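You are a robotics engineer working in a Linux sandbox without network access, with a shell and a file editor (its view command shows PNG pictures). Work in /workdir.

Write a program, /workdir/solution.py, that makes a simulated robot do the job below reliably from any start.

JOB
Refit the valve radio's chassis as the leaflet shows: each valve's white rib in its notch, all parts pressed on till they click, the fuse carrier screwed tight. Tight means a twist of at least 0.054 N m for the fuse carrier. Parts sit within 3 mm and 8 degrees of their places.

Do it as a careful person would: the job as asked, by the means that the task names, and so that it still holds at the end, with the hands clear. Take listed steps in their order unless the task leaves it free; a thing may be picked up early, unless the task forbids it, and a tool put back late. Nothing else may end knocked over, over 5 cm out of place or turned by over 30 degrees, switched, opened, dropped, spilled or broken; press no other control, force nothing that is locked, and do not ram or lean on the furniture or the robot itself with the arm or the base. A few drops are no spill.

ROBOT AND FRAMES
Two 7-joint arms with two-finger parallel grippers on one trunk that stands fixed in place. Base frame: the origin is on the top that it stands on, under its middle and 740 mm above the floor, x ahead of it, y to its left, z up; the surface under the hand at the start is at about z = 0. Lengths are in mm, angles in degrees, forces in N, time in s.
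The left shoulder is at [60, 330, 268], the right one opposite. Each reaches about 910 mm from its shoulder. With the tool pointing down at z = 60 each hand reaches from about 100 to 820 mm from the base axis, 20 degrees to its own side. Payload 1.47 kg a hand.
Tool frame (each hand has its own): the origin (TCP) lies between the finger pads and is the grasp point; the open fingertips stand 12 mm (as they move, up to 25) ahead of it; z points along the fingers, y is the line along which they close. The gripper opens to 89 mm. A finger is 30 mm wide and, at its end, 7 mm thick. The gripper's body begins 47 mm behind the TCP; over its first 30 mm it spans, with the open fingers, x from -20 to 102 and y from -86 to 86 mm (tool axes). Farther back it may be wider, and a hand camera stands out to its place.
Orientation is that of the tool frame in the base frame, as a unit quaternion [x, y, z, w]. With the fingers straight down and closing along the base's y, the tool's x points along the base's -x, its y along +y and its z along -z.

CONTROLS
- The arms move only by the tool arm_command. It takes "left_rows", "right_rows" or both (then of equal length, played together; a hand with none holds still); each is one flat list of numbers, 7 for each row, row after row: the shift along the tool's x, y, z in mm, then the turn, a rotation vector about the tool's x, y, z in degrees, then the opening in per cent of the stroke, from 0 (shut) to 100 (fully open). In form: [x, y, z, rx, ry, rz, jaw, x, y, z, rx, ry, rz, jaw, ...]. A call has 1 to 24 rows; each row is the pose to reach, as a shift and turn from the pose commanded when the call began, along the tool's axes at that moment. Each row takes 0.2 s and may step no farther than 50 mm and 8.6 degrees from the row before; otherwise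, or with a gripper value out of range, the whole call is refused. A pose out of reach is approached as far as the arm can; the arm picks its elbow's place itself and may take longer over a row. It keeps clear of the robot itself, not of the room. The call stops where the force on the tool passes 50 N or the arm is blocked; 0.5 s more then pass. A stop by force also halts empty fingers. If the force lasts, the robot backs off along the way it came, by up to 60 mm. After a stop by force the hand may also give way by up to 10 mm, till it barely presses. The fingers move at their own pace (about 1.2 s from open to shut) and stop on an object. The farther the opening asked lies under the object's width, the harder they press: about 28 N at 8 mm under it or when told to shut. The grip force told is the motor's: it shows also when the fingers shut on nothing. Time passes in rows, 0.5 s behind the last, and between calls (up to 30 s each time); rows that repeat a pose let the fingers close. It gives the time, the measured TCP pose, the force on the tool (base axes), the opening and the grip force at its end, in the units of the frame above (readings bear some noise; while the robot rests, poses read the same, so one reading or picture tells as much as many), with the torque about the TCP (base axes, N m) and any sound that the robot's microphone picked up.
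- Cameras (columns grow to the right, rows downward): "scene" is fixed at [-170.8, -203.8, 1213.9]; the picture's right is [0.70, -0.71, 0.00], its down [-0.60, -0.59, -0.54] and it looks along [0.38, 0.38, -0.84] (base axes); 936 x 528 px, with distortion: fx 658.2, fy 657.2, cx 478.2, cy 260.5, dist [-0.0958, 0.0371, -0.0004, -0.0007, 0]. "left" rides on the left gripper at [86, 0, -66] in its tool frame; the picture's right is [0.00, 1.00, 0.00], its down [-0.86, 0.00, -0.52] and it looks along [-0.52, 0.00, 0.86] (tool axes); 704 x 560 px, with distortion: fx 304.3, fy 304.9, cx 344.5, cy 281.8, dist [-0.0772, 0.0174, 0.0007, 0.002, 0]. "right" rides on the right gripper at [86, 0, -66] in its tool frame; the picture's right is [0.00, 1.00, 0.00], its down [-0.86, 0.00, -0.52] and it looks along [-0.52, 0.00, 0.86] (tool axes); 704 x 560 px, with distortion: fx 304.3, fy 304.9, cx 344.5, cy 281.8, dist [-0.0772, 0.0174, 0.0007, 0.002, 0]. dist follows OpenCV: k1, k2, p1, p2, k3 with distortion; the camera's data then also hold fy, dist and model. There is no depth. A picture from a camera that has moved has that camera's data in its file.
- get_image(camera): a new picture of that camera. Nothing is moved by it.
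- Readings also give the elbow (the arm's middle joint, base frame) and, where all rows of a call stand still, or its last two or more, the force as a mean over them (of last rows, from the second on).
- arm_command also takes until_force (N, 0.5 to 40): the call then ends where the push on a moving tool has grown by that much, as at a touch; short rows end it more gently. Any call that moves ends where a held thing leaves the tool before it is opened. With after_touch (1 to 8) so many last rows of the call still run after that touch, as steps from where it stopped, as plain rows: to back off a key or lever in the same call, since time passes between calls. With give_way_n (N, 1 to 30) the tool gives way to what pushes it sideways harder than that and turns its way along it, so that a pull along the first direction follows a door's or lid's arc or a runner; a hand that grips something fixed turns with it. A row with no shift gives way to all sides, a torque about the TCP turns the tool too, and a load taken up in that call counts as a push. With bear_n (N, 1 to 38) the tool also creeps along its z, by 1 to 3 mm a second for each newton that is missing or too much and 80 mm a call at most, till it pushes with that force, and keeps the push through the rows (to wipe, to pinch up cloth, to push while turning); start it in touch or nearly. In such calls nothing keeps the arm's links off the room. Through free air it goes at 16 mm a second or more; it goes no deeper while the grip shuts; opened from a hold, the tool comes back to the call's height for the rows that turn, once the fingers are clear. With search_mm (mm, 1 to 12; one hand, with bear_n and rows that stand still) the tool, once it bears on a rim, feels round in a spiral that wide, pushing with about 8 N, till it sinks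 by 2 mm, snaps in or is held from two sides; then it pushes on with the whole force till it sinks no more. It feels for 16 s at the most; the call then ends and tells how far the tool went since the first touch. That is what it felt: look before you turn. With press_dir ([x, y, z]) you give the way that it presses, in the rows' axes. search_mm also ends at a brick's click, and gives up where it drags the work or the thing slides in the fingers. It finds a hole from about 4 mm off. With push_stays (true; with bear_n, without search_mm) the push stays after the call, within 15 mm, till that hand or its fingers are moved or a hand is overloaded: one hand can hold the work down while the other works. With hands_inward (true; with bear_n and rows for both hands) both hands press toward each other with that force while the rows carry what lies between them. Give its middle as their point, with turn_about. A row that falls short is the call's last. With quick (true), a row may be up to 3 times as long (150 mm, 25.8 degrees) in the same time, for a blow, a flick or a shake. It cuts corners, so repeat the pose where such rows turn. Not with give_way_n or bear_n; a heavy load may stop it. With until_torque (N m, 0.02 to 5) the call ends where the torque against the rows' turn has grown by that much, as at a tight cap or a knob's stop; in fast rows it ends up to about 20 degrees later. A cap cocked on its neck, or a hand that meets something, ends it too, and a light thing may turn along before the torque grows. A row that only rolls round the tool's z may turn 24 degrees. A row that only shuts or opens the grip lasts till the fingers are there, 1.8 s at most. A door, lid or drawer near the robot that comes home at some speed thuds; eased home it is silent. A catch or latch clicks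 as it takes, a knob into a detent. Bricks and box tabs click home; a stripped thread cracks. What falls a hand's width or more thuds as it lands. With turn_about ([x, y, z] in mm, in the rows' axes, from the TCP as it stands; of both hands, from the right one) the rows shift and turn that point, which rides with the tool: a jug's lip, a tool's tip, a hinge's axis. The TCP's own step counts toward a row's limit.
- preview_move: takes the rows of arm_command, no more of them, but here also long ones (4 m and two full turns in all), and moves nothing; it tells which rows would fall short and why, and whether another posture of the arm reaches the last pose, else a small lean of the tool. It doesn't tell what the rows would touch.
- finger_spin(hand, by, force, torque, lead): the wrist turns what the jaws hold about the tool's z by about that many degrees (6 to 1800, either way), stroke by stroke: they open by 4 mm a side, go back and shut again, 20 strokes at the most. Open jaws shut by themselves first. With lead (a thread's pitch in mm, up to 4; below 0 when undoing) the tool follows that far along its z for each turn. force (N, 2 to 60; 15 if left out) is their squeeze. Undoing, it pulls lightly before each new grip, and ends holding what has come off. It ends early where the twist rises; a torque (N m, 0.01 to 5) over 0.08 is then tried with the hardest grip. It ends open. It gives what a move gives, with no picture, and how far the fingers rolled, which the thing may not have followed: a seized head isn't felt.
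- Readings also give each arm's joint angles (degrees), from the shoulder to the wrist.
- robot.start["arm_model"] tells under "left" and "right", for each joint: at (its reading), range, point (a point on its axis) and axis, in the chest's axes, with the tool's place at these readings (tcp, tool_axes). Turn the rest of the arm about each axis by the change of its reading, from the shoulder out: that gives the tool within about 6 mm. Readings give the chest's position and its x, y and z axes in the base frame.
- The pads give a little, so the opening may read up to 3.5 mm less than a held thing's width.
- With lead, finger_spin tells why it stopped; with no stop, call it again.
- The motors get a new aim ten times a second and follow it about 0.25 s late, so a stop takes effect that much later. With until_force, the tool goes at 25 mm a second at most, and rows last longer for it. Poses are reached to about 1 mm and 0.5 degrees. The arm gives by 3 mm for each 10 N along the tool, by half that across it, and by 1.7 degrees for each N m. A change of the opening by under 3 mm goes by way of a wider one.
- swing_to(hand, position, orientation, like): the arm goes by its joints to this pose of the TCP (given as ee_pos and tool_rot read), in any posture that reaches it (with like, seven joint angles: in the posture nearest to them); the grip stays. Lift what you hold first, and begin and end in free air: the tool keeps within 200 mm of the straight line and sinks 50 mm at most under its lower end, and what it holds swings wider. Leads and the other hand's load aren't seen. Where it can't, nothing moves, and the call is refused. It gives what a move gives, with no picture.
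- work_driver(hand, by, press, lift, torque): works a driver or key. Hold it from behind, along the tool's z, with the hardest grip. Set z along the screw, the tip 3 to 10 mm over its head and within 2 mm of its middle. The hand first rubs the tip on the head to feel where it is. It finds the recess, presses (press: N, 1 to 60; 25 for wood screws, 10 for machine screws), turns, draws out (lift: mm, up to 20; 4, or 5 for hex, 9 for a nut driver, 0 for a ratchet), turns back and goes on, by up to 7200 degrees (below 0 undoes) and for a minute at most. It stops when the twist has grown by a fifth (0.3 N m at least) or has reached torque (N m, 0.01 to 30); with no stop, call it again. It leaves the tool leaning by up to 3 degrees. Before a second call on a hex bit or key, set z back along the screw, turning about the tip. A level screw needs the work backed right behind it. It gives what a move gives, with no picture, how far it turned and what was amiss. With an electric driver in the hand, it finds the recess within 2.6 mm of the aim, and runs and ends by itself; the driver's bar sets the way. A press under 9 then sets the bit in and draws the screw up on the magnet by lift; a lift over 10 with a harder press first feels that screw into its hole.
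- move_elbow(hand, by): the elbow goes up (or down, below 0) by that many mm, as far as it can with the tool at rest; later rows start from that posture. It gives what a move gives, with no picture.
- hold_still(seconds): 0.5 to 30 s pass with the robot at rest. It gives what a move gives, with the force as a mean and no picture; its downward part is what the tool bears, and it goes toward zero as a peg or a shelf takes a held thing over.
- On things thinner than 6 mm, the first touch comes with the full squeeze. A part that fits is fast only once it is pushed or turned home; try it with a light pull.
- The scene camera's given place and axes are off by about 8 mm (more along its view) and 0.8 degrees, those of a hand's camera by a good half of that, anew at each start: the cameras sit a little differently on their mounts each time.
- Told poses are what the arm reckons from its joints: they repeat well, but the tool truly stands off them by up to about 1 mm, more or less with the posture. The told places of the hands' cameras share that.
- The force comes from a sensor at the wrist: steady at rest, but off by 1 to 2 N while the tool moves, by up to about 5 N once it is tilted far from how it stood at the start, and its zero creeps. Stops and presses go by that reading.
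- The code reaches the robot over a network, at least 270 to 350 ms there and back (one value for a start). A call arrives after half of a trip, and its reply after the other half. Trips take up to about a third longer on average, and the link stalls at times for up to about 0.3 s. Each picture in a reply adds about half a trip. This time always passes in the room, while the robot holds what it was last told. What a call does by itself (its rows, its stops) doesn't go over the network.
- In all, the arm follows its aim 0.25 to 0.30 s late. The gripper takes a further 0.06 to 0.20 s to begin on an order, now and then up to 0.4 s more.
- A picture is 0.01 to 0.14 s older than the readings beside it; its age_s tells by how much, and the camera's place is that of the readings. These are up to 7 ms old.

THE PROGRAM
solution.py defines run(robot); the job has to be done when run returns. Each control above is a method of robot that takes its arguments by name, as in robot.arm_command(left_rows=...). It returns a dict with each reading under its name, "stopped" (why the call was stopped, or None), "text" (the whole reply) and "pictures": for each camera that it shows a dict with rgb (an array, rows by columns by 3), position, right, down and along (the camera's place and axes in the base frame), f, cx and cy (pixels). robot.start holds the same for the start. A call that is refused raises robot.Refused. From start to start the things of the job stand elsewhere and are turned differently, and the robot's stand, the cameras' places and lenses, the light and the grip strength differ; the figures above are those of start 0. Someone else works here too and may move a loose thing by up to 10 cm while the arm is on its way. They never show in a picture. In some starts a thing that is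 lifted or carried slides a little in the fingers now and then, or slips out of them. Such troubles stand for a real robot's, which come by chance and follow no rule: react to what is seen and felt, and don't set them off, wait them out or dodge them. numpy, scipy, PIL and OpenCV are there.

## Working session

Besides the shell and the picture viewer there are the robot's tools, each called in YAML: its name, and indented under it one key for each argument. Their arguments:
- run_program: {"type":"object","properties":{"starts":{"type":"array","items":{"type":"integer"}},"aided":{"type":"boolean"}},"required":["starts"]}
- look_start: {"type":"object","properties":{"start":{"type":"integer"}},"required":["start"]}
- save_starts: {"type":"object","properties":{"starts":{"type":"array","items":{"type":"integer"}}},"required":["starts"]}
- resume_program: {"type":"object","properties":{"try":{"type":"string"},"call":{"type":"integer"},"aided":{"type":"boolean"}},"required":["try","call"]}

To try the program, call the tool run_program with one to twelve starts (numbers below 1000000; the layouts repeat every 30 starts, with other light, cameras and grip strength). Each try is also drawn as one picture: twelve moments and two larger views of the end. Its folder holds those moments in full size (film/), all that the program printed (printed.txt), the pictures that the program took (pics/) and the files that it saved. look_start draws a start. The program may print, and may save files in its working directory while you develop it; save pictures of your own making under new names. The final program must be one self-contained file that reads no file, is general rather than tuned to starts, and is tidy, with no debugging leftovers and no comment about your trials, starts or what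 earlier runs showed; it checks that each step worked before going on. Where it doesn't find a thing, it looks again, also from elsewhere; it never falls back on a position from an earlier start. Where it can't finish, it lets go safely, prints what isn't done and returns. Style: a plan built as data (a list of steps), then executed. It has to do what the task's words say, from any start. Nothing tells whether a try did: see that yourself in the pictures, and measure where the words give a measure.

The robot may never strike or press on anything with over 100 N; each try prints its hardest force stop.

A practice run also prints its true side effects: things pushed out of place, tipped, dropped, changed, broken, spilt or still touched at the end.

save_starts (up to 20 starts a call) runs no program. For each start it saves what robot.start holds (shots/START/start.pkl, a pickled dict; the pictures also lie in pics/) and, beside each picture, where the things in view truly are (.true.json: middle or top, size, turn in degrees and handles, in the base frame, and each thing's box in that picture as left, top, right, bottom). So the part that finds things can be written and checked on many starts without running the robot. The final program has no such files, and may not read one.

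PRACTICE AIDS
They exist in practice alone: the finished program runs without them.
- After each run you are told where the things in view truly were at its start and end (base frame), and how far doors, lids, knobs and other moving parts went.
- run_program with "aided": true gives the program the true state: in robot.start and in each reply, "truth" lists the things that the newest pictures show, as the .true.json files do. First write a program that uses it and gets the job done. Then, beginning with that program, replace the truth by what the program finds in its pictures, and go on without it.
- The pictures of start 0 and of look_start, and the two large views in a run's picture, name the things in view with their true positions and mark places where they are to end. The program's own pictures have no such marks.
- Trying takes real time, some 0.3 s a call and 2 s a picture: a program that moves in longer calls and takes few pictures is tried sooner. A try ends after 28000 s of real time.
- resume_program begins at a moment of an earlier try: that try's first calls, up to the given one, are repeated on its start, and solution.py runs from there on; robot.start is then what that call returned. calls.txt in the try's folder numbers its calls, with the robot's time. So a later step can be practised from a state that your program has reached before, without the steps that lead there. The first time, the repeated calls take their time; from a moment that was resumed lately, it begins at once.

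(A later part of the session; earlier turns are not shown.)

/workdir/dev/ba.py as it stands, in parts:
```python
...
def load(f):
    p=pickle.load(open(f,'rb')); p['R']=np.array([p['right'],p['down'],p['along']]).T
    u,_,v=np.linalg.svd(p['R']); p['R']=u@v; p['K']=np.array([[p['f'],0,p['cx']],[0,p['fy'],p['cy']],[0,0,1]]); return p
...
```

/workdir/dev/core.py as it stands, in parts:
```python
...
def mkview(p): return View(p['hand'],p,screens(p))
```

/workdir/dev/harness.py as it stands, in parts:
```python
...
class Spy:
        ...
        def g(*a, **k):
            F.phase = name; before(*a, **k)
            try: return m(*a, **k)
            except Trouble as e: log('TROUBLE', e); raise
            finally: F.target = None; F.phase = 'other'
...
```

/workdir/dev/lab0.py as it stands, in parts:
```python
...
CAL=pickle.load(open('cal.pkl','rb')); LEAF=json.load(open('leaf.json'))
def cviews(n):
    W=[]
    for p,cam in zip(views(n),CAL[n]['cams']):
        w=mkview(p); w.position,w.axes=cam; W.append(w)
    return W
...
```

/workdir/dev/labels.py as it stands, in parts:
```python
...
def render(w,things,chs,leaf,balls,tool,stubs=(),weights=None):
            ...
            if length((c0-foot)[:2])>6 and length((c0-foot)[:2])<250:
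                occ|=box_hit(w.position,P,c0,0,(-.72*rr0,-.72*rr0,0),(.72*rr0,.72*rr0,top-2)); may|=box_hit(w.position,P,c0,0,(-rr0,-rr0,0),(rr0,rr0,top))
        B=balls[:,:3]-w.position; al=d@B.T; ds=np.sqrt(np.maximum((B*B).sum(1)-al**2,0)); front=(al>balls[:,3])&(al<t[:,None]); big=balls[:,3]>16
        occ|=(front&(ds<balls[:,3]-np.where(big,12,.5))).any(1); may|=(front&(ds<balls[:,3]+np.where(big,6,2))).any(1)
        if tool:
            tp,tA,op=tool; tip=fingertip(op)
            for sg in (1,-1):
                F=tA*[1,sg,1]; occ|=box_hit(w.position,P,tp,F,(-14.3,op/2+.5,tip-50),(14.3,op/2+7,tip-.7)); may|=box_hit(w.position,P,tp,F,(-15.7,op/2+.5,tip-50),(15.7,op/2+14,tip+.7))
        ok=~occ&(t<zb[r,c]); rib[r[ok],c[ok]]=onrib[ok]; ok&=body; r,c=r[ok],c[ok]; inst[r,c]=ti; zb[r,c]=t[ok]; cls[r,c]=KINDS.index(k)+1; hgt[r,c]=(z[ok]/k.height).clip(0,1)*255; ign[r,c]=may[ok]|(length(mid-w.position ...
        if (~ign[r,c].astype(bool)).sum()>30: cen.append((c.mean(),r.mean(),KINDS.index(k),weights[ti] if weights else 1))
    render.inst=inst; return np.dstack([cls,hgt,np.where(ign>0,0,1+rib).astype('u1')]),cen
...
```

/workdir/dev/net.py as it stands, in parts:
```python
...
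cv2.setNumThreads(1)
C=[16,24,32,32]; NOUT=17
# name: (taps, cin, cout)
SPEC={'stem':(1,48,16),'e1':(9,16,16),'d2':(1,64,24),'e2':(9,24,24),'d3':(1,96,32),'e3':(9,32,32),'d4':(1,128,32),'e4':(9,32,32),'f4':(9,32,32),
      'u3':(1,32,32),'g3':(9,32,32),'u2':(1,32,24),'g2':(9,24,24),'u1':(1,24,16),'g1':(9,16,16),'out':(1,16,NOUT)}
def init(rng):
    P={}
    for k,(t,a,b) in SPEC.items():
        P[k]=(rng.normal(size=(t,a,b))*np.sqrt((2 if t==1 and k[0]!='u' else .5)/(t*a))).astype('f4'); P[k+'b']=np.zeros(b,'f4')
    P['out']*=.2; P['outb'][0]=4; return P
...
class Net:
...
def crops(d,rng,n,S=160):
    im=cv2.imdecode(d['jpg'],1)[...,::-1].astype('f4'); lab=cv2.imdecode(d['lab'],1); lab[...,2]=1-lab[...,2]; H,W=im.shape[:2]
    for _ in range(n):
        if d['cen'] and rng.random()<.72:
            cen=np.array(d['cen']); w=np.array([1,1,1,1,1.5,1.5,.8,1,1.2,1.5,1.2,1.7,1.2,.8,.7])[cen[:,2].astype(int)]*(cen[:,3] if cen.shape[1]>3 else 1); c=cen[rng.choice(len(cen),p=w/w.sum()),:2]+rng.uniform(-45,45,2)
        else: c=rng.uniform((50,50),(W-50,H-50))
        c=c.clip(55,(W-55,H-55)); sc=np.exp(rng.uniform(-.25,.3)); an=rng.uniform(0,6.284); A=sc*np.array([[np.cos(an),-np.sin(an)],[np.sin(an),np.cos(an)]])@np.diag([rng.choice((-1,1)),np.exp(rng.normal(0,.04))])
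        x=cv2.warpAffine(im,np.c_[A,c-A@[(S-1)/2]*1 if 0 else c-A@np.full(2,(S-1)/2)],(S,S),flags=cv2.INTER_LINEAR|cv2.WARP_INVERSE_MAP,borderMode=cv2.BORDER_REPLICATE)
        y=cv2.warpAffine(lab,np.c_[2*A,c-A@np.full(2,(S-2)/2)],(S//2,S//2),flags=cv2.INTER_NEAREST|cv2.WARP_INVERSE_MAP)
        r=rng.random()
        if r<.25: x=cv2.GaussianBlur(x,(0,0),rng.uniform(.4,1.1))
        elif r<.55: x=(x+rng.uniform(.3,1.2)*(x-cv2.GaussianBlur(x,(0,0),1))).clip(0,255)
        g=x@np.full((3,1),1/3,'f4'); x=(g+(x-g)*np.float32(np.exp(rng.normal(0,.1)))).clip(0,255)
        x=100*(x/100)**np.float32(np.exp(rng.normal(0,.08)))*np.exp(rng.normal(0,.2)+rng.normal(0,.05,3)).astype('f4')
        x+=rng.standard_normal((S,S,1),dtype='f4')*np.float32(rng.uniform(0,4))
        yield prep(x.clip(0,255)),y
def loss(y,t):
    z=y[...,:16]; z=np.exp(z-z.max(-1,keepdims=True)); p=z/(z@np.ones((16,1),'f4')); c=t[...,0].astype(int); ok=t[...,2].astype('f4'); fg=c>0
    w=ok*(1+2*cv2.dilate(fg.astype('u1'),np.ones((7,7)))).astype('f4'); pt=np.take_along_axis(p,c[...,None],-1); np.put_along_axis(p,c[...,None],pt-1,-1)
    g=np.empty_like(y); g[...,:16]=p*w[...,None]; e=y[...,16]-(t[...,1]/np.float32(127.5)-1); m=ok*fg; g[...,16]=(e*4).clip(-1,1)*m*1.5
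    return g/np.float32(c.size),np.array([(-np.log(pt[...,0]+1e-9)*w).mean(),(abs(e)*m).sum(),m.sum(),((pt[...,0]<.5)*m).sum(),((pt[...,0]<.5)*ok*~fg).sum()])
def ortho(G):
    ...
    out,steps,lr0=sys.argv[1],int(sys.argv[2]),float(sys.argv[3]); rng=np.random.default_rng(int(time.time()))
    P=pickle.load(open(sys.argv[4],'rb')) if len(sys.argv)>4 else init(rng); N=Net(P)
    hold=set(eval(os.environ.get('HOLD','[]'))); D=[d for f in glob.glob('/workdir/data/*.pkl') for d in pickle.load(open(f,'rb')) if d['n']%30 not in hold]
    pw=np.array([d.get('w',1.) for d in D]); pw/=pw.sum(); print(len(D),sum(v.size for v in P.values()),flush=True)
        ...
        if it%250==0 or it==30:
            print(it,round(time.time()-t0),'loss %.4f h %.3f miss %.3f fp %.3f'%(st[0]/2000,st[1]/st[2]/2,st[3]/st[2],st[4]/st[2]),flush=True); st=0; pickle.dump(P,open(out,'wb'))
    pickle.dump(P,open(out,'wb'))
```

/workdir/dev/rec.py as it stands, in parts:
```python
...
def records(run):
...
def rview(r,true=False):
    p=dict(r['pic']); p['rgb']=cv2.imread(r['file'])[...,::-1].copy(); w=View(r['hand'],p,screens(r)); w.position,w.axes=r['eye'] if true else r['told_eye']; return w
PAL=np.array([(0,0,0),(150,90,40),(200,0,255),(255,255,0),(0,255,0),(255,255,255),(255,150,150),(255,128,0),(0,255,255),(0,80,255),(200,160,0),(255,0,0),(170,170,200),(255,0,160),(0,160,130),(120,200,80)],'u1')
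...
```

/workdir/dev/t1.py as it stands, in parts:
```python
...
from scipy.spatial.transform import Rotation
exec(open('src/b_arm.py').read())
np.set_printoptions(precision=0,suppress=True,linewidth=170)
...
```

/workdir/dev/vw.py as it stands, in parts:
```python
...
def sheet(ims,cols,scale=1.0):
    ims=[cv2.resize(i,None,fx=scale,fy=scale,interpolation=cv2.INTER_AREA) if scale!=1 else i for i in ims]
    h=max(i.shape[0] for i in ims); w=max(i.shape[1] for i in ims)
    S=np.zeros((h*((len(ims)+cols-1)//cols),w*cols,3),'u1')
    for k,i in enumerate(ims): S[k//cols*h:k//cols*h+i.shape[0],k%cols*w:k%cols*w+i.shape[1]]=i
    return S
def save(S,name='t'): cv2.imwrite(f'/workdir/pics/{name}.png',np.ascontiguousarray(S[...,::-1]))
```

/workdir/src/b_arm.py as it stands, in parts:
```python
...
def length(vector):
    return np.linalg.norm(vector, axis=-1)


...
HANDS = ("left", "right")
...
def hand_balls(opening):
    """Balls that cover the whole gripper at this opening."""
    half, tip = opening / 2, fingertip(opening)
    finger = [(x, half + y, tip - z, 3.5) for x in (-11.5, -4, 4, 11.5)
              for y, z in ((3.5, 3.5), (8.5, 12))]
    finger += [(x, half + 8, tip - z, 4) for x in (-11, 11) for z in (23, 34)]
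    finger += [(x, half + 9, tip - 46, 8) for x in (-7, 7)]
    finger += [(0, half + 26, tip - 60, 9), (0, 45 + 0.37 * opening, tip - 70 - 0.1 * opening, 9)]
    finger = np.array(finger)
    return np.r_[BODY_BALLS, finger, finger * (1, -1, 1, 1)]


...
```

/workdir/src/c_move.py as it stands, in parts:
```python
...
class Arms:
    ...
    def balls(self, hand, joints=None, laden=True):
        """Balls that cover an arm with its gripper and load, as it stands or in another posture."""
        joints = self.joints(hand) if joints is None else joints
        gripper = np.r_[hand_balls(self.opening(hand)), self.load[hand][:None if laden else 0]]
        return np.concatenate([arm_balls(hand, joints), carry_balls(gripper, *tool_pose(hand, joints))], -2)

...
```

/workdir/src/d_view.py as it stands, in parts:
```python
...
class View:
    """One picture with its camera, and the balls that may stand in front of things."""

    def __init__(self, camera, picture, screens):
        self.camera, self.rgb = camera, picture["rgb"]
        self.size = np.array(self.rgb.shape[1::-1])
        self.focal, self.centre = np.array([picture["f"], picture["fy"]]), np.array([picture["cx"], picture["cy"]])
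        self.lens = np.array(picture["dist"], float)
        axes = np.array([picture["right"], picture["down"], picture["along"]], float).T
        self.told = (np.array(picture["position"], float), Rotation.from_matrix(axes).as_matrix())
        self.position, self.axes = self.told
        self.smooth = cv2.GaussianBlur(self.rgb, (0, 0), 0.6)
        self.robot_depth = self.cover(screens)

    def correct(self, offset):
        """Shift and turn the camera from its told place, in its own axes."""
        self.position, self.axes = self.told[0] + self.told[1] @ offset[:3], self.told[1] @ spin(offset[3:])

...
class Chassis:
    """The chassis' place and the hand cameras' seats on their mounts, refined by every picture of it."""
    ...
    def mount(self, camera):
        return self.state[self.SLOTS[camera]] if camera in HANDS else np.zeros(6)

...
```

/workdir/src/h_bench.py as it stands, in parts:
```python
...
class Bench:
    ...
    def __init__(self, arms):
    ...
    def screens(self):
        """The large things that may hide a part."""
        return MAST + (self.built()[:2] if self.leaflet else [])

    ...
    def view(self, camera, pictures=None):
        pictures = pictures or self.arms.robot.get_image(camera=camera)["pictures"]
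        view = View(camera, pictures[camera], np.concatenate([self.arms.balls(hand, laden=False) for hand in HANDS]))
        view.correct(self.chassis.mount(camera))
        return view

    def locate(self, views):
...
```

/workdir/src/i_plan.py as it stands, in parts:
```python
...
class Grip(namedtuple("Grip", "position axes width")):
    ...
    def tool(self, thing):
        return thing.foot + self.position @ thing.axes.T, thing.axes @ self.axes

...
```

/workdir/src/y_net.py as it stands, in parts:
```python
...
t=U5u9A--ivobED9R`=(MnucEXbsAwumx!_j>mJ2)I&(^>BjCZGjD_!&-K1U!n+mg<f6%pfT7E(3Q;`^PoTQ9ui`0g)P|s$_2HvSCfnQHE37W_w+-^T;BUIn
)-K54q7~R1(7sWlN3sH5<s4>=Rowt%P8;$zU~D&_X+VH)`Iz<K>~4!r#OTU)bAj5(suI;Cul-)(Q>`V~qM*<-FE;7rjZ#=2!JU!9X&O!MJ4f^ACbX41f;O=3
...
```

View /workdir/pics/t.png

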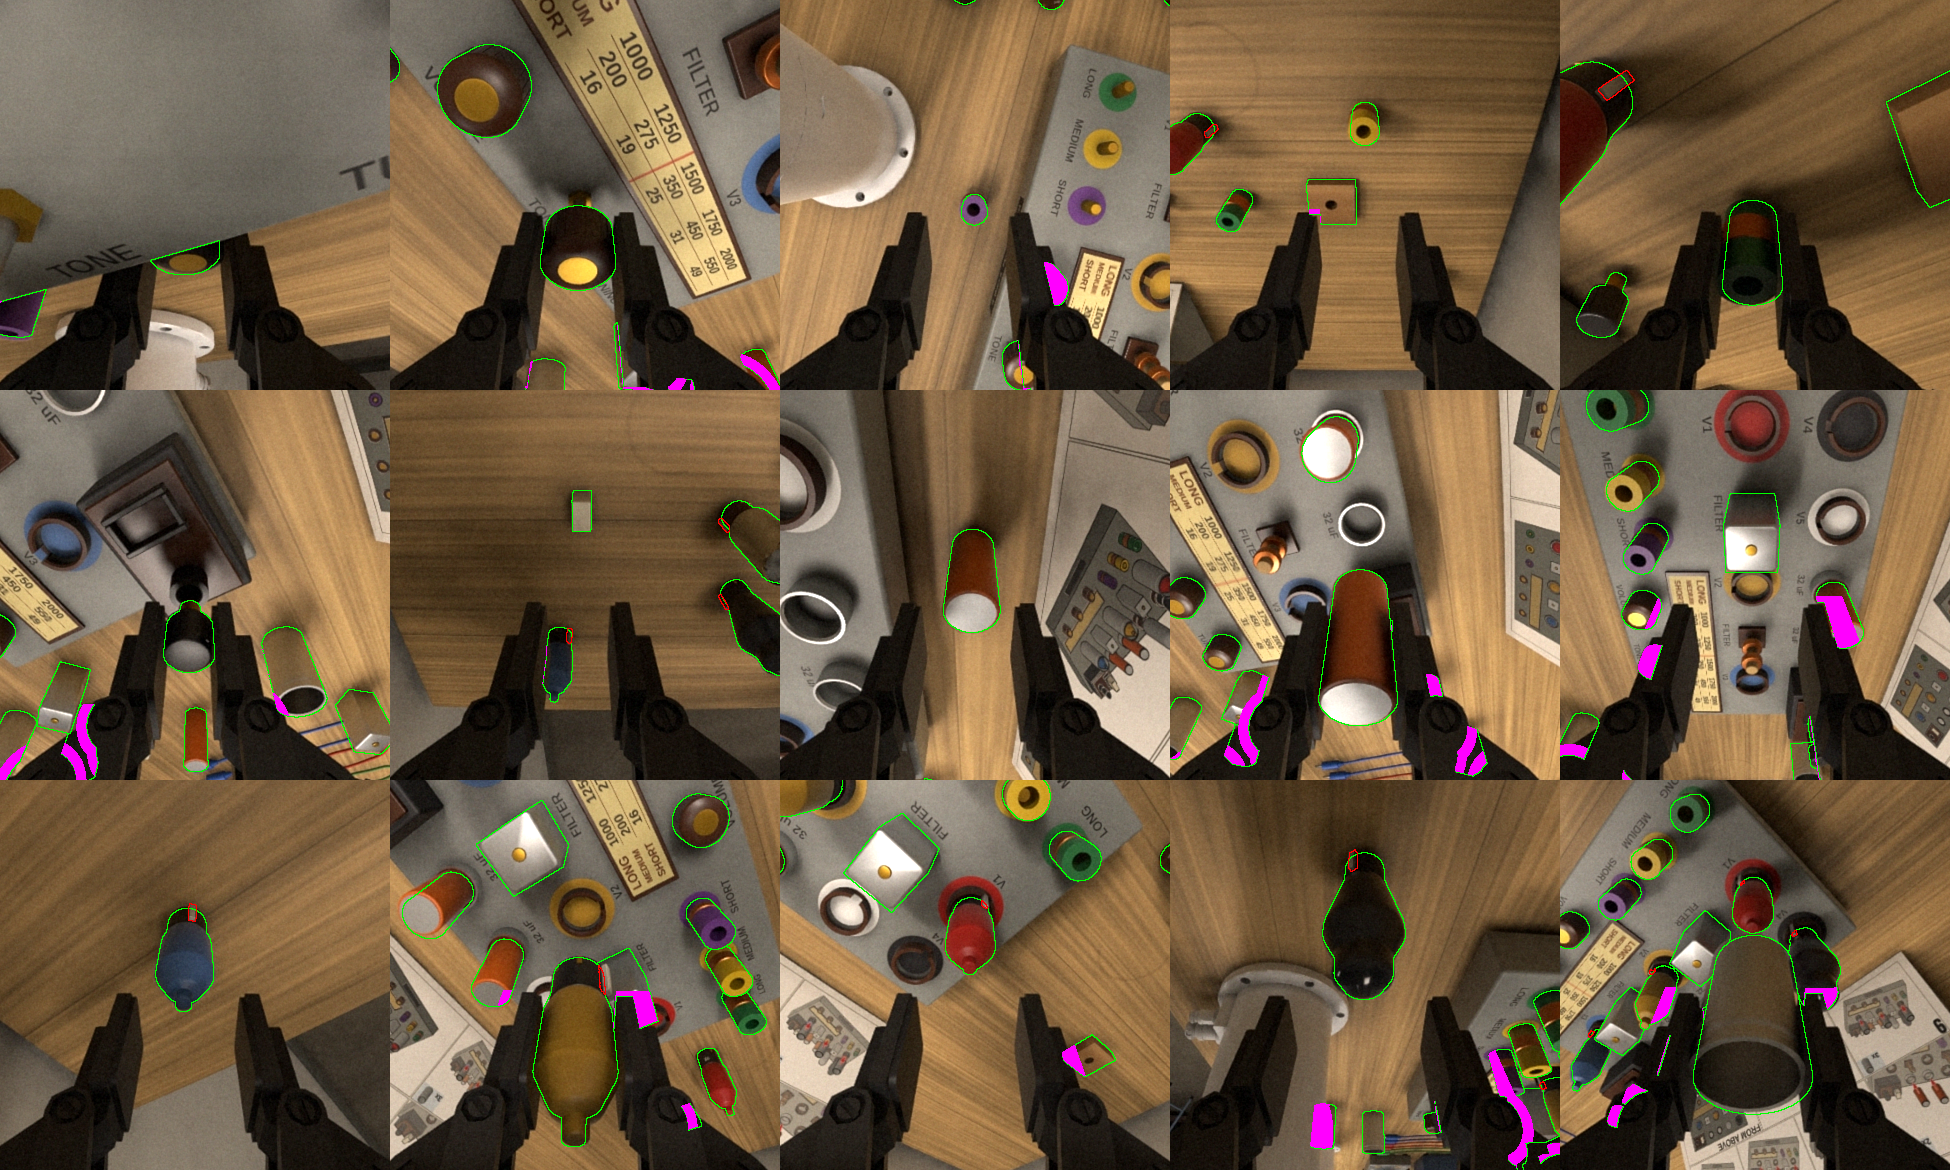

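```bash
cd /workdir/dev; cat > t18.py <<'E'
from lab2 import *
R=records('012_start102'); ims=[]
for op in (14,22,31,40,50,88):
    rs=sorted(R,key=lambda r:abs(r['opening'][r['hand']]-op)+100*(r['hand']!='left'))[:1]; r=rs[0]; w=rview(r); im=(255*(w.rgb/255.)**.6).astype('u1'); m=(w.robot_depth<250).astype('u1')
    im[cv2.morphologyEx(m,cv2.MORPH_GRADIENT,np.ones((2,2)))>0]=(0,255,0); ims.append(im[230:]); print(r['opening'][r['hand']])
save(sheet(ims,3,.9))
E
python3 t18.py && echo ok
```

```text
14.0
22.0
31.0
40.7
49.3
88.9
ok
```

View /workdir/pics/t.png

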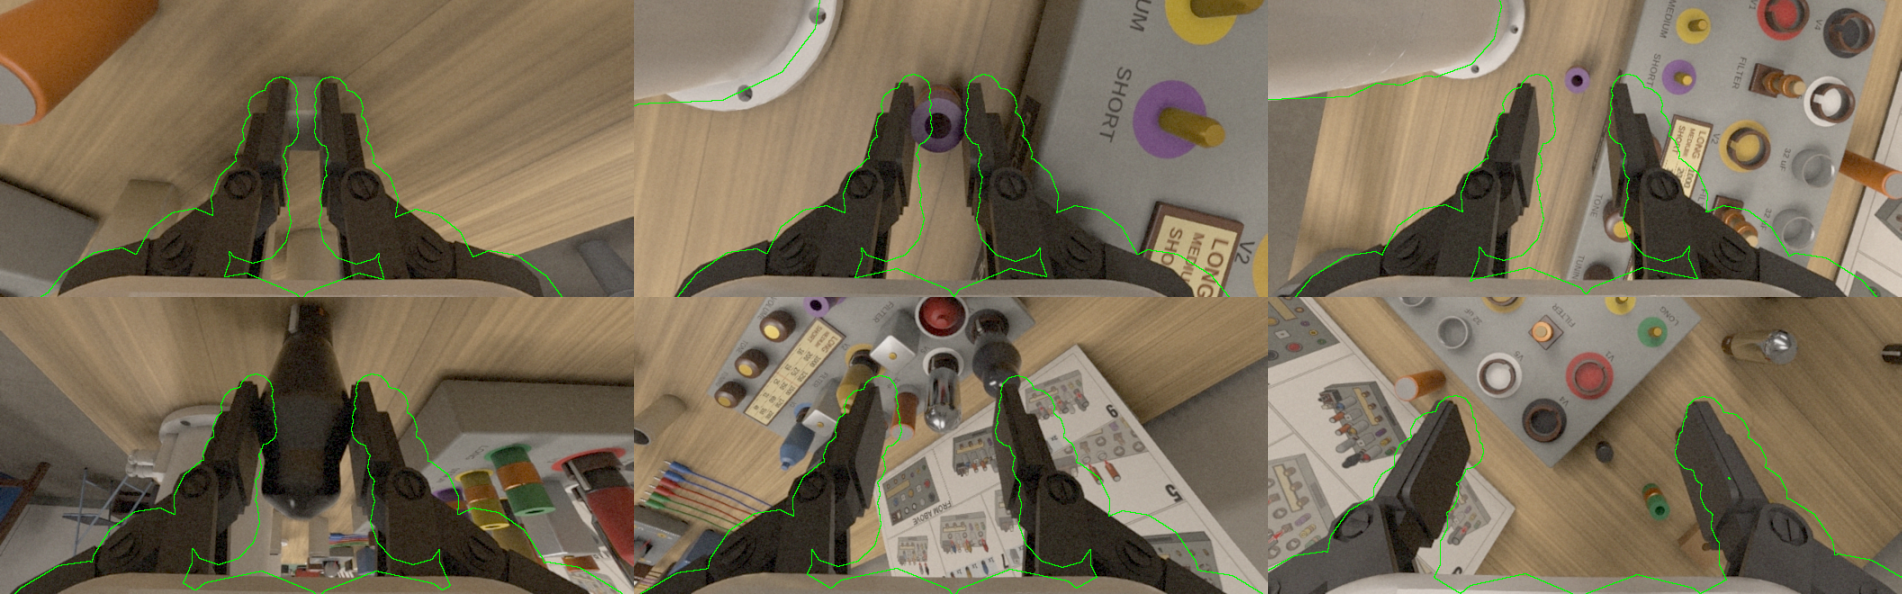

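```bash
cd /workdir; python3 - <<'E'
def sub(f,a,b):
    s=open(f).read(); assert a in s,(f,a); open(f,'w').write(s.replace(a,b))
sub('src/b_arm.py',"    finger = np.array(finger)\n","    finger = np.array(finger + [(4, 13 + 0.3 * opening, -48, 11)])\n")
sub('src/d_view.py',"def __init__(self, camera, picture, screens):","def __init__(self, camera, picture, screens, mount=np.zeros(6)):")
sub('src/d_view.py',"        self.position, self.axes = self.told\n","        self.correct(mount)\n")
sub('src/h_bench.py',"""        view = View(camera, pictures[camera], np.concatenate([self.arms.balls(hand, laden=False) for hand in HANDS]))
        view.correct(self.chassis.mount(camera))
        return view
""","""        robot = np.concatenate([self.arms.balls(hand, laden=False) for hand in HANDS])
        return View(camera, pictures[camera], robot, self.chassis.mount(camera))
""")
sub('dev/rec.py',"w=View(r['hand'],p,screens(r));","w=View(r['hand'],p,screens(r),r['state'][Chassis.SLOTS[r['hand']]]);")
sub('dev/labels.py',"        ok=~occ&(t<zb[r,c]);","        if not tool or length(mid-tool[0])>45: may|=w.robot_depth[r,c]<np.minimum(t,135)\n        ok=~occ&(t<zb[r,c]);")
sub('dev/lab0.py',"w=mkview(p); w.position,w.axes=cam;","w=View(p['hand'],p,screens(p),CAL[n]['state'][Chassis.SLOTS[p['hand']]]); w.position,w.axes=cam;")
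f='dev/net.py'
sub(f,"C=[16,24,32,32]; NOUT=17","NOUT=18")
sub(f,"'d4':(1,128,32),'e4':(9,32,32),'f4':(9,32,32),\n      'u3':(1,32,32)","'d4':(1,128,44),'e4':(9,44,44),'f4':(9,44,44),\n      'u3':(1,44,32)")
sub(f,"lab[...,2]=1-lab[...,2]; ","")
sub(f,"an=rng.uniform(0,6.284);","an=rng.uniform(0,6.284) if rng.random()<.5 else rng.normal(0,.2);")
sub(f,"ok=t[...,2].astype('f4');","ok=(t[...,2]>0).astype('f4');")
sub(f,"    return g/np.float32(c.size),np.array([","    rb=(t[...,2]==2); pr=1/(1+np.exp(-y[...,17].clip(-30,30))); wr=ok*(1+3*((c>=9)&(c<=13)|rb)).astype('f4')*(1+.5*rb); g[...,17]=(pr-rb)*wr\n    return g/np.float32(c.size),np.array([")
sub(f,"((pt[...,0]<.5)*ok*~fg).sum()])","((pt[...,0]<.5)*ok*~fg).sum(),rb.sum(),(rb&(pr<.5)).sum(),(~rb&(pr>.5)&(ok>0)).sum()])")
sub(f,"fp %.3f'%(st[0]/2000,st[1]/st[2]/2,st[3]/st[2],st[4]/st[2])","fp %.3f rib miss %.3f fp %.3f'%(st[0]/2000,st[1]/st[2]/2,st[3]/st[2],st[4]/st[2],st[6]/st[5],st[7]/st[5])")
sub(f,"P=pickle.load(open(sys.argv[4],'rb')) if len(sys.argv)>4 else init(rng); N=Net(P)","""P=init(rng); old=pickle.load(open(sys.argv[4],'rb')); P['outb'][17]=-5
    for k,v in old.items():
        if P[k].shape!=v.shape and k in SPEC: P[k]*=.3; P[k][:,v.shape[1]:,:v.shape[2]]=0
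        P[k][tuple(slice(0,n) for n in v.shape)]=v
    N=Net(P)""")
sub(f,"D=[d for f in glob.glob('/workdir/data/*.pkl') for d in pickle.load(open(f,'rb')) if d['n']%30 not in hold]","""D=[]; blob=open('/tmp/blob.bin','wb')
    for f in glob.glob('/workdir/data/*.pkl'):
        for d in pickle.load(open(f,'rb')):
            if d['n']%30 in hold: continue
            for key in('jpg','lab'): at=blob.tell(); blob.write(d[key].tobytes()); d[key]=(at,blob.tell())
            D.append(d)
    blob.close(); blob=np.memmap('/tmp/blob.bin','u1','r')
    for d in D:
        for key in('jpg','lab'): d[key]=blob[slice(*d[key])]""")
E
cd dev; export OMP_NUM_THREADS=1 OPENBLAS_NUM_THREADS=1
(python3 lab3.py $(seq 0 29) 011_start8 011_start25 012_start94 012_start97 012_start90 > /tmp/l1.log 2>&1 &
python3 lab3.py 012_start{91,92,93,95,96,99,100,101,102} > /tmp/l2.log 2>&1; wait); cat /tmp/l1.log /tmp/l2.log | cut -c1-150
```

```text
Still running in the background as job /tmp/bash_jobs.1000/80fde197b279 (pid 5384).
```

```bash
cd /workdir; tail -n 5 /tmp/l1.log /tmp/l2.log; cat /tmp/bash_jobs.1000/80fde197b279/stderr | tail; ls -la data | head -80; du -sh data; wc -c src/*
```

```text
==> /tmp/l1.log <==
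011_start8 253 253 {'left': array([-0.88, -0.5 ,  0.  ]), 'right': array([0.  , 0.94, 0.  ])}
011_start25 212 211 {'left': array([0.38, 1.19, 0.  ]), 'right': array([0., 0., 0.])}
012_start94 79 79 {'left': array([-2.12,  1.  ,  0.  ]), 'right': array([0., 0., 0.])}
012_start97 28 28 {'left': array([0., 0., 0.]), 'right': array([0.69, 0.75, 0.  ])}
012_start90 278 278 {'left': array([0.06, 1.94, 0.  ]), 'right': array([0., 0., 0.])}

==> /tmp/l2.log <==
012_start96 155 155 {'left': array([0.88, 1.81, 0.  ]), 'right': array([ 0.62, -1.25,  0.  ])}
012_start99 161 160 {'left': array([ 1.75, -0.88,  0.  ]), 'right': array([-0.62,  0.88,  0.  ])}
012_start100 174 173 {'left': array([-0.5 , -0.94,  0.  ]), 'right': array([0., 0., 0.])}
012_start101 231 228 {'left': array([2.38, 1.19, 0.  ]), 'right': array([0., 0., 0.])}
012_start102 152 152 {'left': array([-1.25, -1.62,  0.  ]), 'right': array([0., 0., 0.])}
total 538820
drwxr-xr-x  2 agent agent     4096 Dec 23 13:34 .
drwxr-xr-x 10 agent agent     4096 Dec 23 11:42 ..
-rw-r--r--  1 agent agent 37092438 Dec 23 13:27 r011_start25.pkl
-rw-r--r--  1 agent agent 45442406 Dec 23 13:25 r011_start8.pkl
-rw-r--r--  1 agent agent 25639225 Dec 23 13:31 r012_start100.pkl
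-rw-r--r--  1 agent agent 40337733 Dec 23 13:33 r012_start101.pkl
-rw-r--r--  1 agent agent 29869415 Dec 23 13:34 r012_start102.pkl
-rw-r--r--  1 agent agent 42755221 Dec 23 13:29 r012_start90.pkl
-rw-r--r--  1 agent agent 26338012 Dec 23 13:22 r012_start91.pkl
-rw-r--r--  1 agent agent 33227836 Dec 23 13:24 r012_start92.pkl
-rw-r--r--  1 agent agent 27268432 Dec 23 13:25 r012_start93.pkl
-rw-r--r--  1 agent agent 12367689 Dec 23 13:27 r012_start94.pkl
-rw-r--r--  1 agent agent 40784903 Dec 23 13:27 r012_start95.pkl
-rw-r--r--  1 agent agent 27767632 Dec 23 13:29 r012_start96.pkl
-rw-r--r--  1 agent agent  5261921 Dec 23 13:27 r012_start97.pkl
-rw-r--r--  1 agent agent 24821252 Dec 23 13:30 r012_start99.pkl
-rw-r--r--  1 agent agent  4164134 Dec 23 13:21 s0.pkl
-rw-r--r--  1 agent agent  4747546 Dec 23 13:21 s1.pkl
-rw-r--r--  1 agent agent  4649278 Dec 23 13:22 s10.pkl
-rw-r--r--  1 agent agent  3950600 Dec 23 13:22 s11.pkl
-rw-r--r--  1 agent agent  4098955 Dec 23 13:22 s12.pkl
-rw-r--r--  1 agent agent  4977136 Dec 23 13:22 s13.pkl
-rw-r--r--  1 agent agent  3399865 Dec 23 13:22 s14.pkl
-rw-r--r--  1 agent agent  4760336 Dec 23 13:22 s15.pkl
-rw-r--r--  1 agent agent  4478073 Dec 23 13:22 s16.pkl
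-rw-r--r--  1 agent agent  4730452 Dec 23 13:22 s17.pkl
-rw-r--r--  1 agent agent  4162810 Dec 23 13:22 s18.pkl
-rw-r--r--  1 agent agent  4545573 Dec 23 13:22 s19.pkl
-rw-r--r--  1 agent agent  4190656 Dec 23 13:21 s2.pkl
-rw-r--r--  1 agent agent  4353704 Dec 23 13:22 s20.pkl
-rw-r--r--  1 agent agent  4531951 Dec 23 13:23 s21.pkl
-rw-r--r--  1 agent agent  4466428 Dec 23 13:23 s22.pkl
-rw-r--r--  1 agent agent  3950345 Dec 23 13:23 s23.pkl
-rw-r--r--  1 agent agent  5143465 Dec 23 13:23 s24.pkl
-rw-r--r--  1 agent agent  4785891 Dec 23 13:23 s25.pkl
-rw-r--r--  1 agent agent  3821824 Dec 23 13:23 s26.pkl
-rw-r--r--  1 agent agent  4660752 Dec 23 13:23 s27.pkl
-rw-r--r--  1 agent agent  3876707 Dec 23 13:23 s28.pkl
-rw-r--r--  1 agent agent  4446068 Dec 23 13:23 s29.pkl
-rw-r--r--  1 agent agent  4322215 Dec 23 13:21 s3.pkl
-rw-r--r--  1 agent agent  4815114 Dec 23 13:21 s4.pkl
-rw-r--r--  1 agent agent  4428618 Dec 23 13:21 s5.pkl
-rw-r--r--  1 agent agent  4526699 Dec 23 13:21 s6.pkl
-rw-r--r--  1 agent agent  4164781 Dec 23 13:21 s7.pkl
-rw-r--r--  1 agent agent  4789016 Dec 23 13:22 s8.pkl
-rw-r--r--  1 agent agent  4714646 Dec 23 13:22 s9.pkl
527M	data
   526 src/a_head.py
  9387 src/b_arm.py
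 10728 src/c_move.py
 14167 src/d_view.py
  2653 src/e_room.py
  2862 src/f_kinds.py
 16171 src/g_parts.py
  8662 src/h_bench.py
 11097 src/i_plan.py
  6700 src/j_scout.py
  9967 src/k_job.py
  1405 src/x_plan.py
 45409 src/y_net.py
139734 total
```

```bash
cd /workdir; cat dev/net.py
```

```text
import numpy as np, cv2, pickle, glob, sys, time, os
from scipy.linalg.blas import sgemm
cv2.setNumThreads(1)
NOUT=18
# name: (taps, cin, cout)
SPEC={'stem':(1,48,16),'e1':(9,16,16),'d2':(1,64,24),'e2':(9,24,24),'d3':(1,96,32),'e3':(9,32,32),'d4':(1,128,44),'e4':(9,44,44),'f4':(9,44,44),
      'u3':(1,44,32),'g3':(9,32,32),'u2':(1,32,24),'g2':(9,24,24),'u1':(1,24,16),'g1':(9,16,16),'out':(1,16,NOUT)}
def init(rng):
    P={}
    for k,(t,a,b) in SPEC.items():
        P[k]=(rng.normal(size=(t,a,b))*np.sqrt((2 if t==1 and k[0]!='u' else .5)/(t*a))).astype('f4'); P[k+'b']=np.zeros(b,'f4')
    P['out']*=.2; P['outb'][0]=4; return P
def acc(c,a,b): sgemm(1.,b.T,a.T,1.,c.T,overwrite_c=1)
class Net:
    def __init__(s,P): s.P=P; s.G={k:np.zeros_like(v) for k,v in P.items()}
    def lin(s,k,x):
        W=s.P[k][0]; X=x.reshape(-1,x.shape[-1]); y=X@W; y+=s.P[k+'b']
        def back(g,need=True):
            g=g.reshape(-1,g.shape[-1]); s.G[k][0]+=X.T@g; s.G[k+'b']+=np.ones(len(g),'f4')@g
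            return (g@W.T).reshape(x.shape) if need else None
        return y.reshape(x.shape[:-1]+(-1,)),back
    def res(s,k,x,d=1):
        """x + conv(relu(x))"""
        H,Wd,c=x.shape; Wp=Wd+2*d; xp=np.zeros((H+2*d+1,Wp,c),'f4'); np.maximum(x,0,out=xp[d:d+H,d:d+Wd]); X=xp.reshape(-1,c); M=H*Wp; W=s.P[k]
        offs=[i*d*Wp+j*d for i in range(3) for j in range(3)]; y=np.empty((M,c),'f4'); y[:]=s.P[k+'b']
        for t,o in enumerate(offs): acc(y,X[o:o+M],W[t])
        def back(g):
            gp=np.zeros((H,Wp,c),'f4'); gp[:,:Wd]=g; gp=gp.reshape(-1,c); dX=np.zeros_like(X); s.G[k+'b']+=np.ones(M,'f4')@gp; Wt=np.ascontiguousarray(W.transpose(0,2,1))
            for t,o in enumerate(offs): s.G[k][t]+=X[o:o+M].T@gp; acc(dX[o:o+M],gp,Wt[t])
            r=dX.reshape(xp.shape)[d:d+H,d:d+Wd]*(x>0); r+=g; return r
        return x+y.reshape(H,Wp,c)[:,:Wd],back
    def run(s,x):
        H,W,_=x.shape; xp=np.pad(x,((1,1),(1,1),(0,0)),'edge'); col=np.lib.stride_tricks.sliding_window_view(xp,(4,4,3))[::2,::2,0].reshape(H//2,W//2,48)
        a,b0=s.lin('stem',col); a1,b1=s.res('e1',a); T=[]; skips=[a1]; a=a1
        for l in '234':
            h,w,c=a.shape; m=a>0; z=(a*m).reshape(h//2,2,w//2,2,c).transpose(0,2,1,3,4).reshape(h//2,w//2,4*c)
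            z,bd=s.lin('d'+l,z); a,be=s.res('e'+l,z); T.append((m,bd,be)); skips.append(a)
        a,bf=s.res('f4',a,2); U=[]
        for l in '321':
            m=a>0; z,bu=s.lin('u'+l,a*m); sk=skips[int(l)-1]; h,w,c=z.shape
            z=(sk.reshape(h,2,w,2,c)+z[:,None,:,None]).reshape(sk.shape); a,bg=s.res('g'+l,z); U.append((m,bu,bg))
        mo=a>0; y,bo=s.lin('out',a*mo)
        def back(g):
            g=bo(g)*mo; gs=[]
            for m,bu,bg in U[::-1]:
                g=bg(g); gs.append(g); g=bu(g[::2,::2]+g[1::2,::2]+g[::2,1::2]+g[1::2,1::2])*m
            g=bf(g)
            for (m,bd,be),gk in zip(T[::-1],gs[::-1]):
                g=bd(be(g)); h,w,c=g.shape; g=g.reshape(h,w,2,2,c//4).transpose(0,2,1,3,4).reshape(m.shape)*m; g+=gk
            b0(b1(g),False)
        return y,back
MIX=np.array([[.6,1.8,1.5],[.6,0,-3.],[.6,-1.8,1.5]],'f4')
def prep(rgb): return (np.log(rgb.astype('f4')+12)-np.array([4.7,4.5,4.2],'f4'))@MIX
def crops(d,rng,n,S=160):
    im=cv2.imdecode(d['jpg'],1)[...,::-1].astype('f4'); lab=cv2.imdecode(d['lab'],1); H,W=im.shape[:2]
    for _ in range(n):
        if d['cen'] and rng.random()<.72:
            cen=np.array(d['cen']); w=np.array([1,1,1,1,1.5,1.5,.8,1,1.2,1.5,1.2,1.7,1.2,.8,.7])[cen[:,2].astype(int)]*(cen[:,3] if cen.shape[1]>3 else 1); c=cen[rng.choice(len(cen),p=w/w.sum()),:2]+rng.uniform(-45,45,2)
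        else: c=rng.uniform((50,50),(W-50,H-50))
        c=c.clip(55,(W-55,H-55)); sc=np.exp(rng.uniform(-.25,.3)); an=rng.uniform(0,6.284) if rng.random()<.5 else rng.normal(0,.2); A=sc*np.array([[np.cos(an),-np.sin(an)],[np.sin(an),np.cos(an)]])@np.diag([rng.choice((-1,1)),np.exp(rng.normal(0,.04))])
        x=cv2.warpAffine(im,np.c_[A,c-A@[(S-1)/2]*1 if 0 else c-A@np.full(2,(S-1)/2)],(S,S),flags=cv2.INTER_LINEAR|cv2.WARP_INVERSE_MAP,borderMode=cv2.BORDER_REPLICATE)
        y=cv2.warpAffine(lab,np.c_[2*A,c-A@np.full(2,(S-2)/2)],(S//2,S//2),flags=cv2.INTER_NEAREST|cv2.WARP_INVERSE_MAP)
        r=rng.random()
        if r<.25: x=cv2.GaussianBlur(x,(0,0),rng.uniform(.4,1.1))
        elif r<.55: x=(x+rng.uniform(.3,1.2)*(x-cv2.GaussianBlur(x,(0,0),1))).clip(0,255)
        g=x@np.full((3,1),1/3,'f4'); x=(g+(x-g)*np.float32(np.exp(rng.normal(0,.1)))).clip(0,255)
        x=100*(x/100)**np.float32(np.exp(rng.normal(0,.08)))*np.exp(rng.normal(0,.2)+rng.normal(0,.05,3)).astype('f4')
        x+=rng.standard_normal((S,S,1),dtype='f4')*np.float32(rng.uniform(0,4))
        yield prep(x.clip(0,255)),y
def loss(y,t):
    z=y[...,:16]; z=np.exp(z-z.max(-1,keepdims=True)); p=z/(z@np.ones((16,1),'f4')); c=t[...,0].astype(int); ok=(t[...,2]>0).astype('f4'); fg=c>0
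    w=ok*(1+2*cv2.dilate(fg.astype('u1'),np.ones((7,7)))).astype('f4'); pt=np.take_along_axis(p,c[...,None],-1); np.put_along_axis(p,c[...,None],pt-1,-1)
    g=np.empty_like(y); g[...,:16]=p*w[...,None]; e=y[...,16]-(t[...,1]/np.float32(127.5)-1); m=ok*fg; g[...,16]=(e*4).clip(-1,1)*m*1.5
    rb=(t[...,2]==2); pr=1/(1+np.exp(-y[...,17].clip(-30,30))); wr=ok*(1+3*((c>=9)&(c<=13)|rb)).astype('f4')*(1+.5*rb); g[...,17]=(pr-rb)*wr
    return g/np.float32(c.size),np.array([(-np.log(pt[...,0]+1e-9)*w).mean(),(abs(e)*m).sum(),m.sum(),((pt[...,0]<.5)*m).sum(),((pt[...,0]<.5)*ok*~fg).sum(),rb.sum(),(rb&(pr<.5)).sum(),(~rb&(pr>.5)&(ok>0)).sum()])
def ortho(G):
    X=G/(np.linalg.norm(G)+1e-12); tr=X.shape[0]>X.shape[1]; X=X.T if tr else X
    for _ in range(5): A=X@X.T; X=3.4445*X+(-4.775*A+2.0315*A@A)@X
    return X.T if tr else X
if __name__=='__main__':
    out,steps,lr0=sys.argv[1],int(sys.argv[2]),float(sys.argv[3]); rng=np.random.default_rng(int(time.time()))
    P=init(rng); old=pickle.load(open(sys.argv[4],'rb')); P['outb'][17]=-5
    for k,v in old.items():
        if P[k].shape!=v.shape and k in SPEC: P[k]*=.3; P[k][:,v.shape[1]:,:v.shape[2]]=0
        P[k][tuple(slice(0,n) for n in v.shape)]=v
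    N=Net(P)
    hold=set(eval(os.environ.get('HOLD','[]'))); D=[]; blob=open('/tmp/blob.bin','wb')
    for f in glob.glob('/workdir/data/*.pkl'):
        for d in pickle.load(open(f,'rb')):
            if d['n']%30 in hold: continue
            for key in('jpg','lab'): at=blob.tell(); blob.write(d[key].tobytes()); d[key]=(at,blob.tell())
            D.append(d)
    blob.close(); blob=np.memmap('/tmp/blob.bin','u1','r')
    for d in D:
        for key in('jpg','lab'): d[key]=blob[slice(*d[key])]
    pw=np.array([d.get('w',1.) for d in D]); pw/=pw.sum(); print(len(D),sum(v.size for v in P.values()),flush=True)
    M={k:np.zeros_like(v) for k,v in P.items()}; V={k:np.zeros_like(v) for k,v in P.items()}; pool=[]; st=0; t0=time.time()
    for it in range(1,steps+1):
        lr=lr0*min(1,it/100,(steps-it+1)/(.6*steps)+.01)
        while len(pool)<150: pool+=list(crops(D[rng.choice(len(D),p=pw)],rng,4))
        for _ in range(8):
            x,t=pool.pop(rng.integers(len(pool))); y,back=N.run(x); g,l=loss(y,t); back(g); st=st+l
        for k in P:
            g=N.G[k]; M[k]=.93*M[k]+.07*g
            if k in SPEC and k!='out':
                u=(.93*M[k]+.07*g).reshape(-1,g.shape[-1]); P[k]*=np.float32(1-lr*.02); P[k]-=np.float32(lr)*ortho(u).reshape(g.shape)
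            else: V[k]=.99*V[k]+.01*g*g; P[k]-=np.float32(lr*.3)*M[k]/(np.sqrt(V[k]/(1-.99**it))+1e-7)
            g[:]=0
        if it%250==0 or it==30:
            print(it,round(time.time()-t0),'loss %.4f h %.3f miss %.3f fp %.3f rib miss %.3f fp %.3f'%(st[0]/2000,st[1]/st[2]/2,st[3]/st[2],st[4]/st[2],st[6]/st[5],st[7]/st[5]),flush=True); st=0; pickle.dump(P,open(out,'wb'))
    pickle.dump(P,open(out,'wb'))
```

```bash
cd /workdir; grep -il "error\|Traceback" /tmp/l1.log /tmp/l2.log; OMP_NUM_THREADS=1 OPENBLAS_NUM_THREADS=1 HOLD=[6] nohup nice python3 dev/net.py dev/w3.pkl 40000 0.007 dev/w2.pkl > /tmp/train3.log 2>&1 &
sleep 60; cat /tmp/train3.log
```

```text
3066 82550
30 5 loss 0.1856 h 0.154 miss 0.490 fp 0.160 rib miss 1.000 fp 0.073
250 38 loss 0.6785 h 0.163 miss 0.440 fp 0.327 rib miss 1.000 fp 0.000
```

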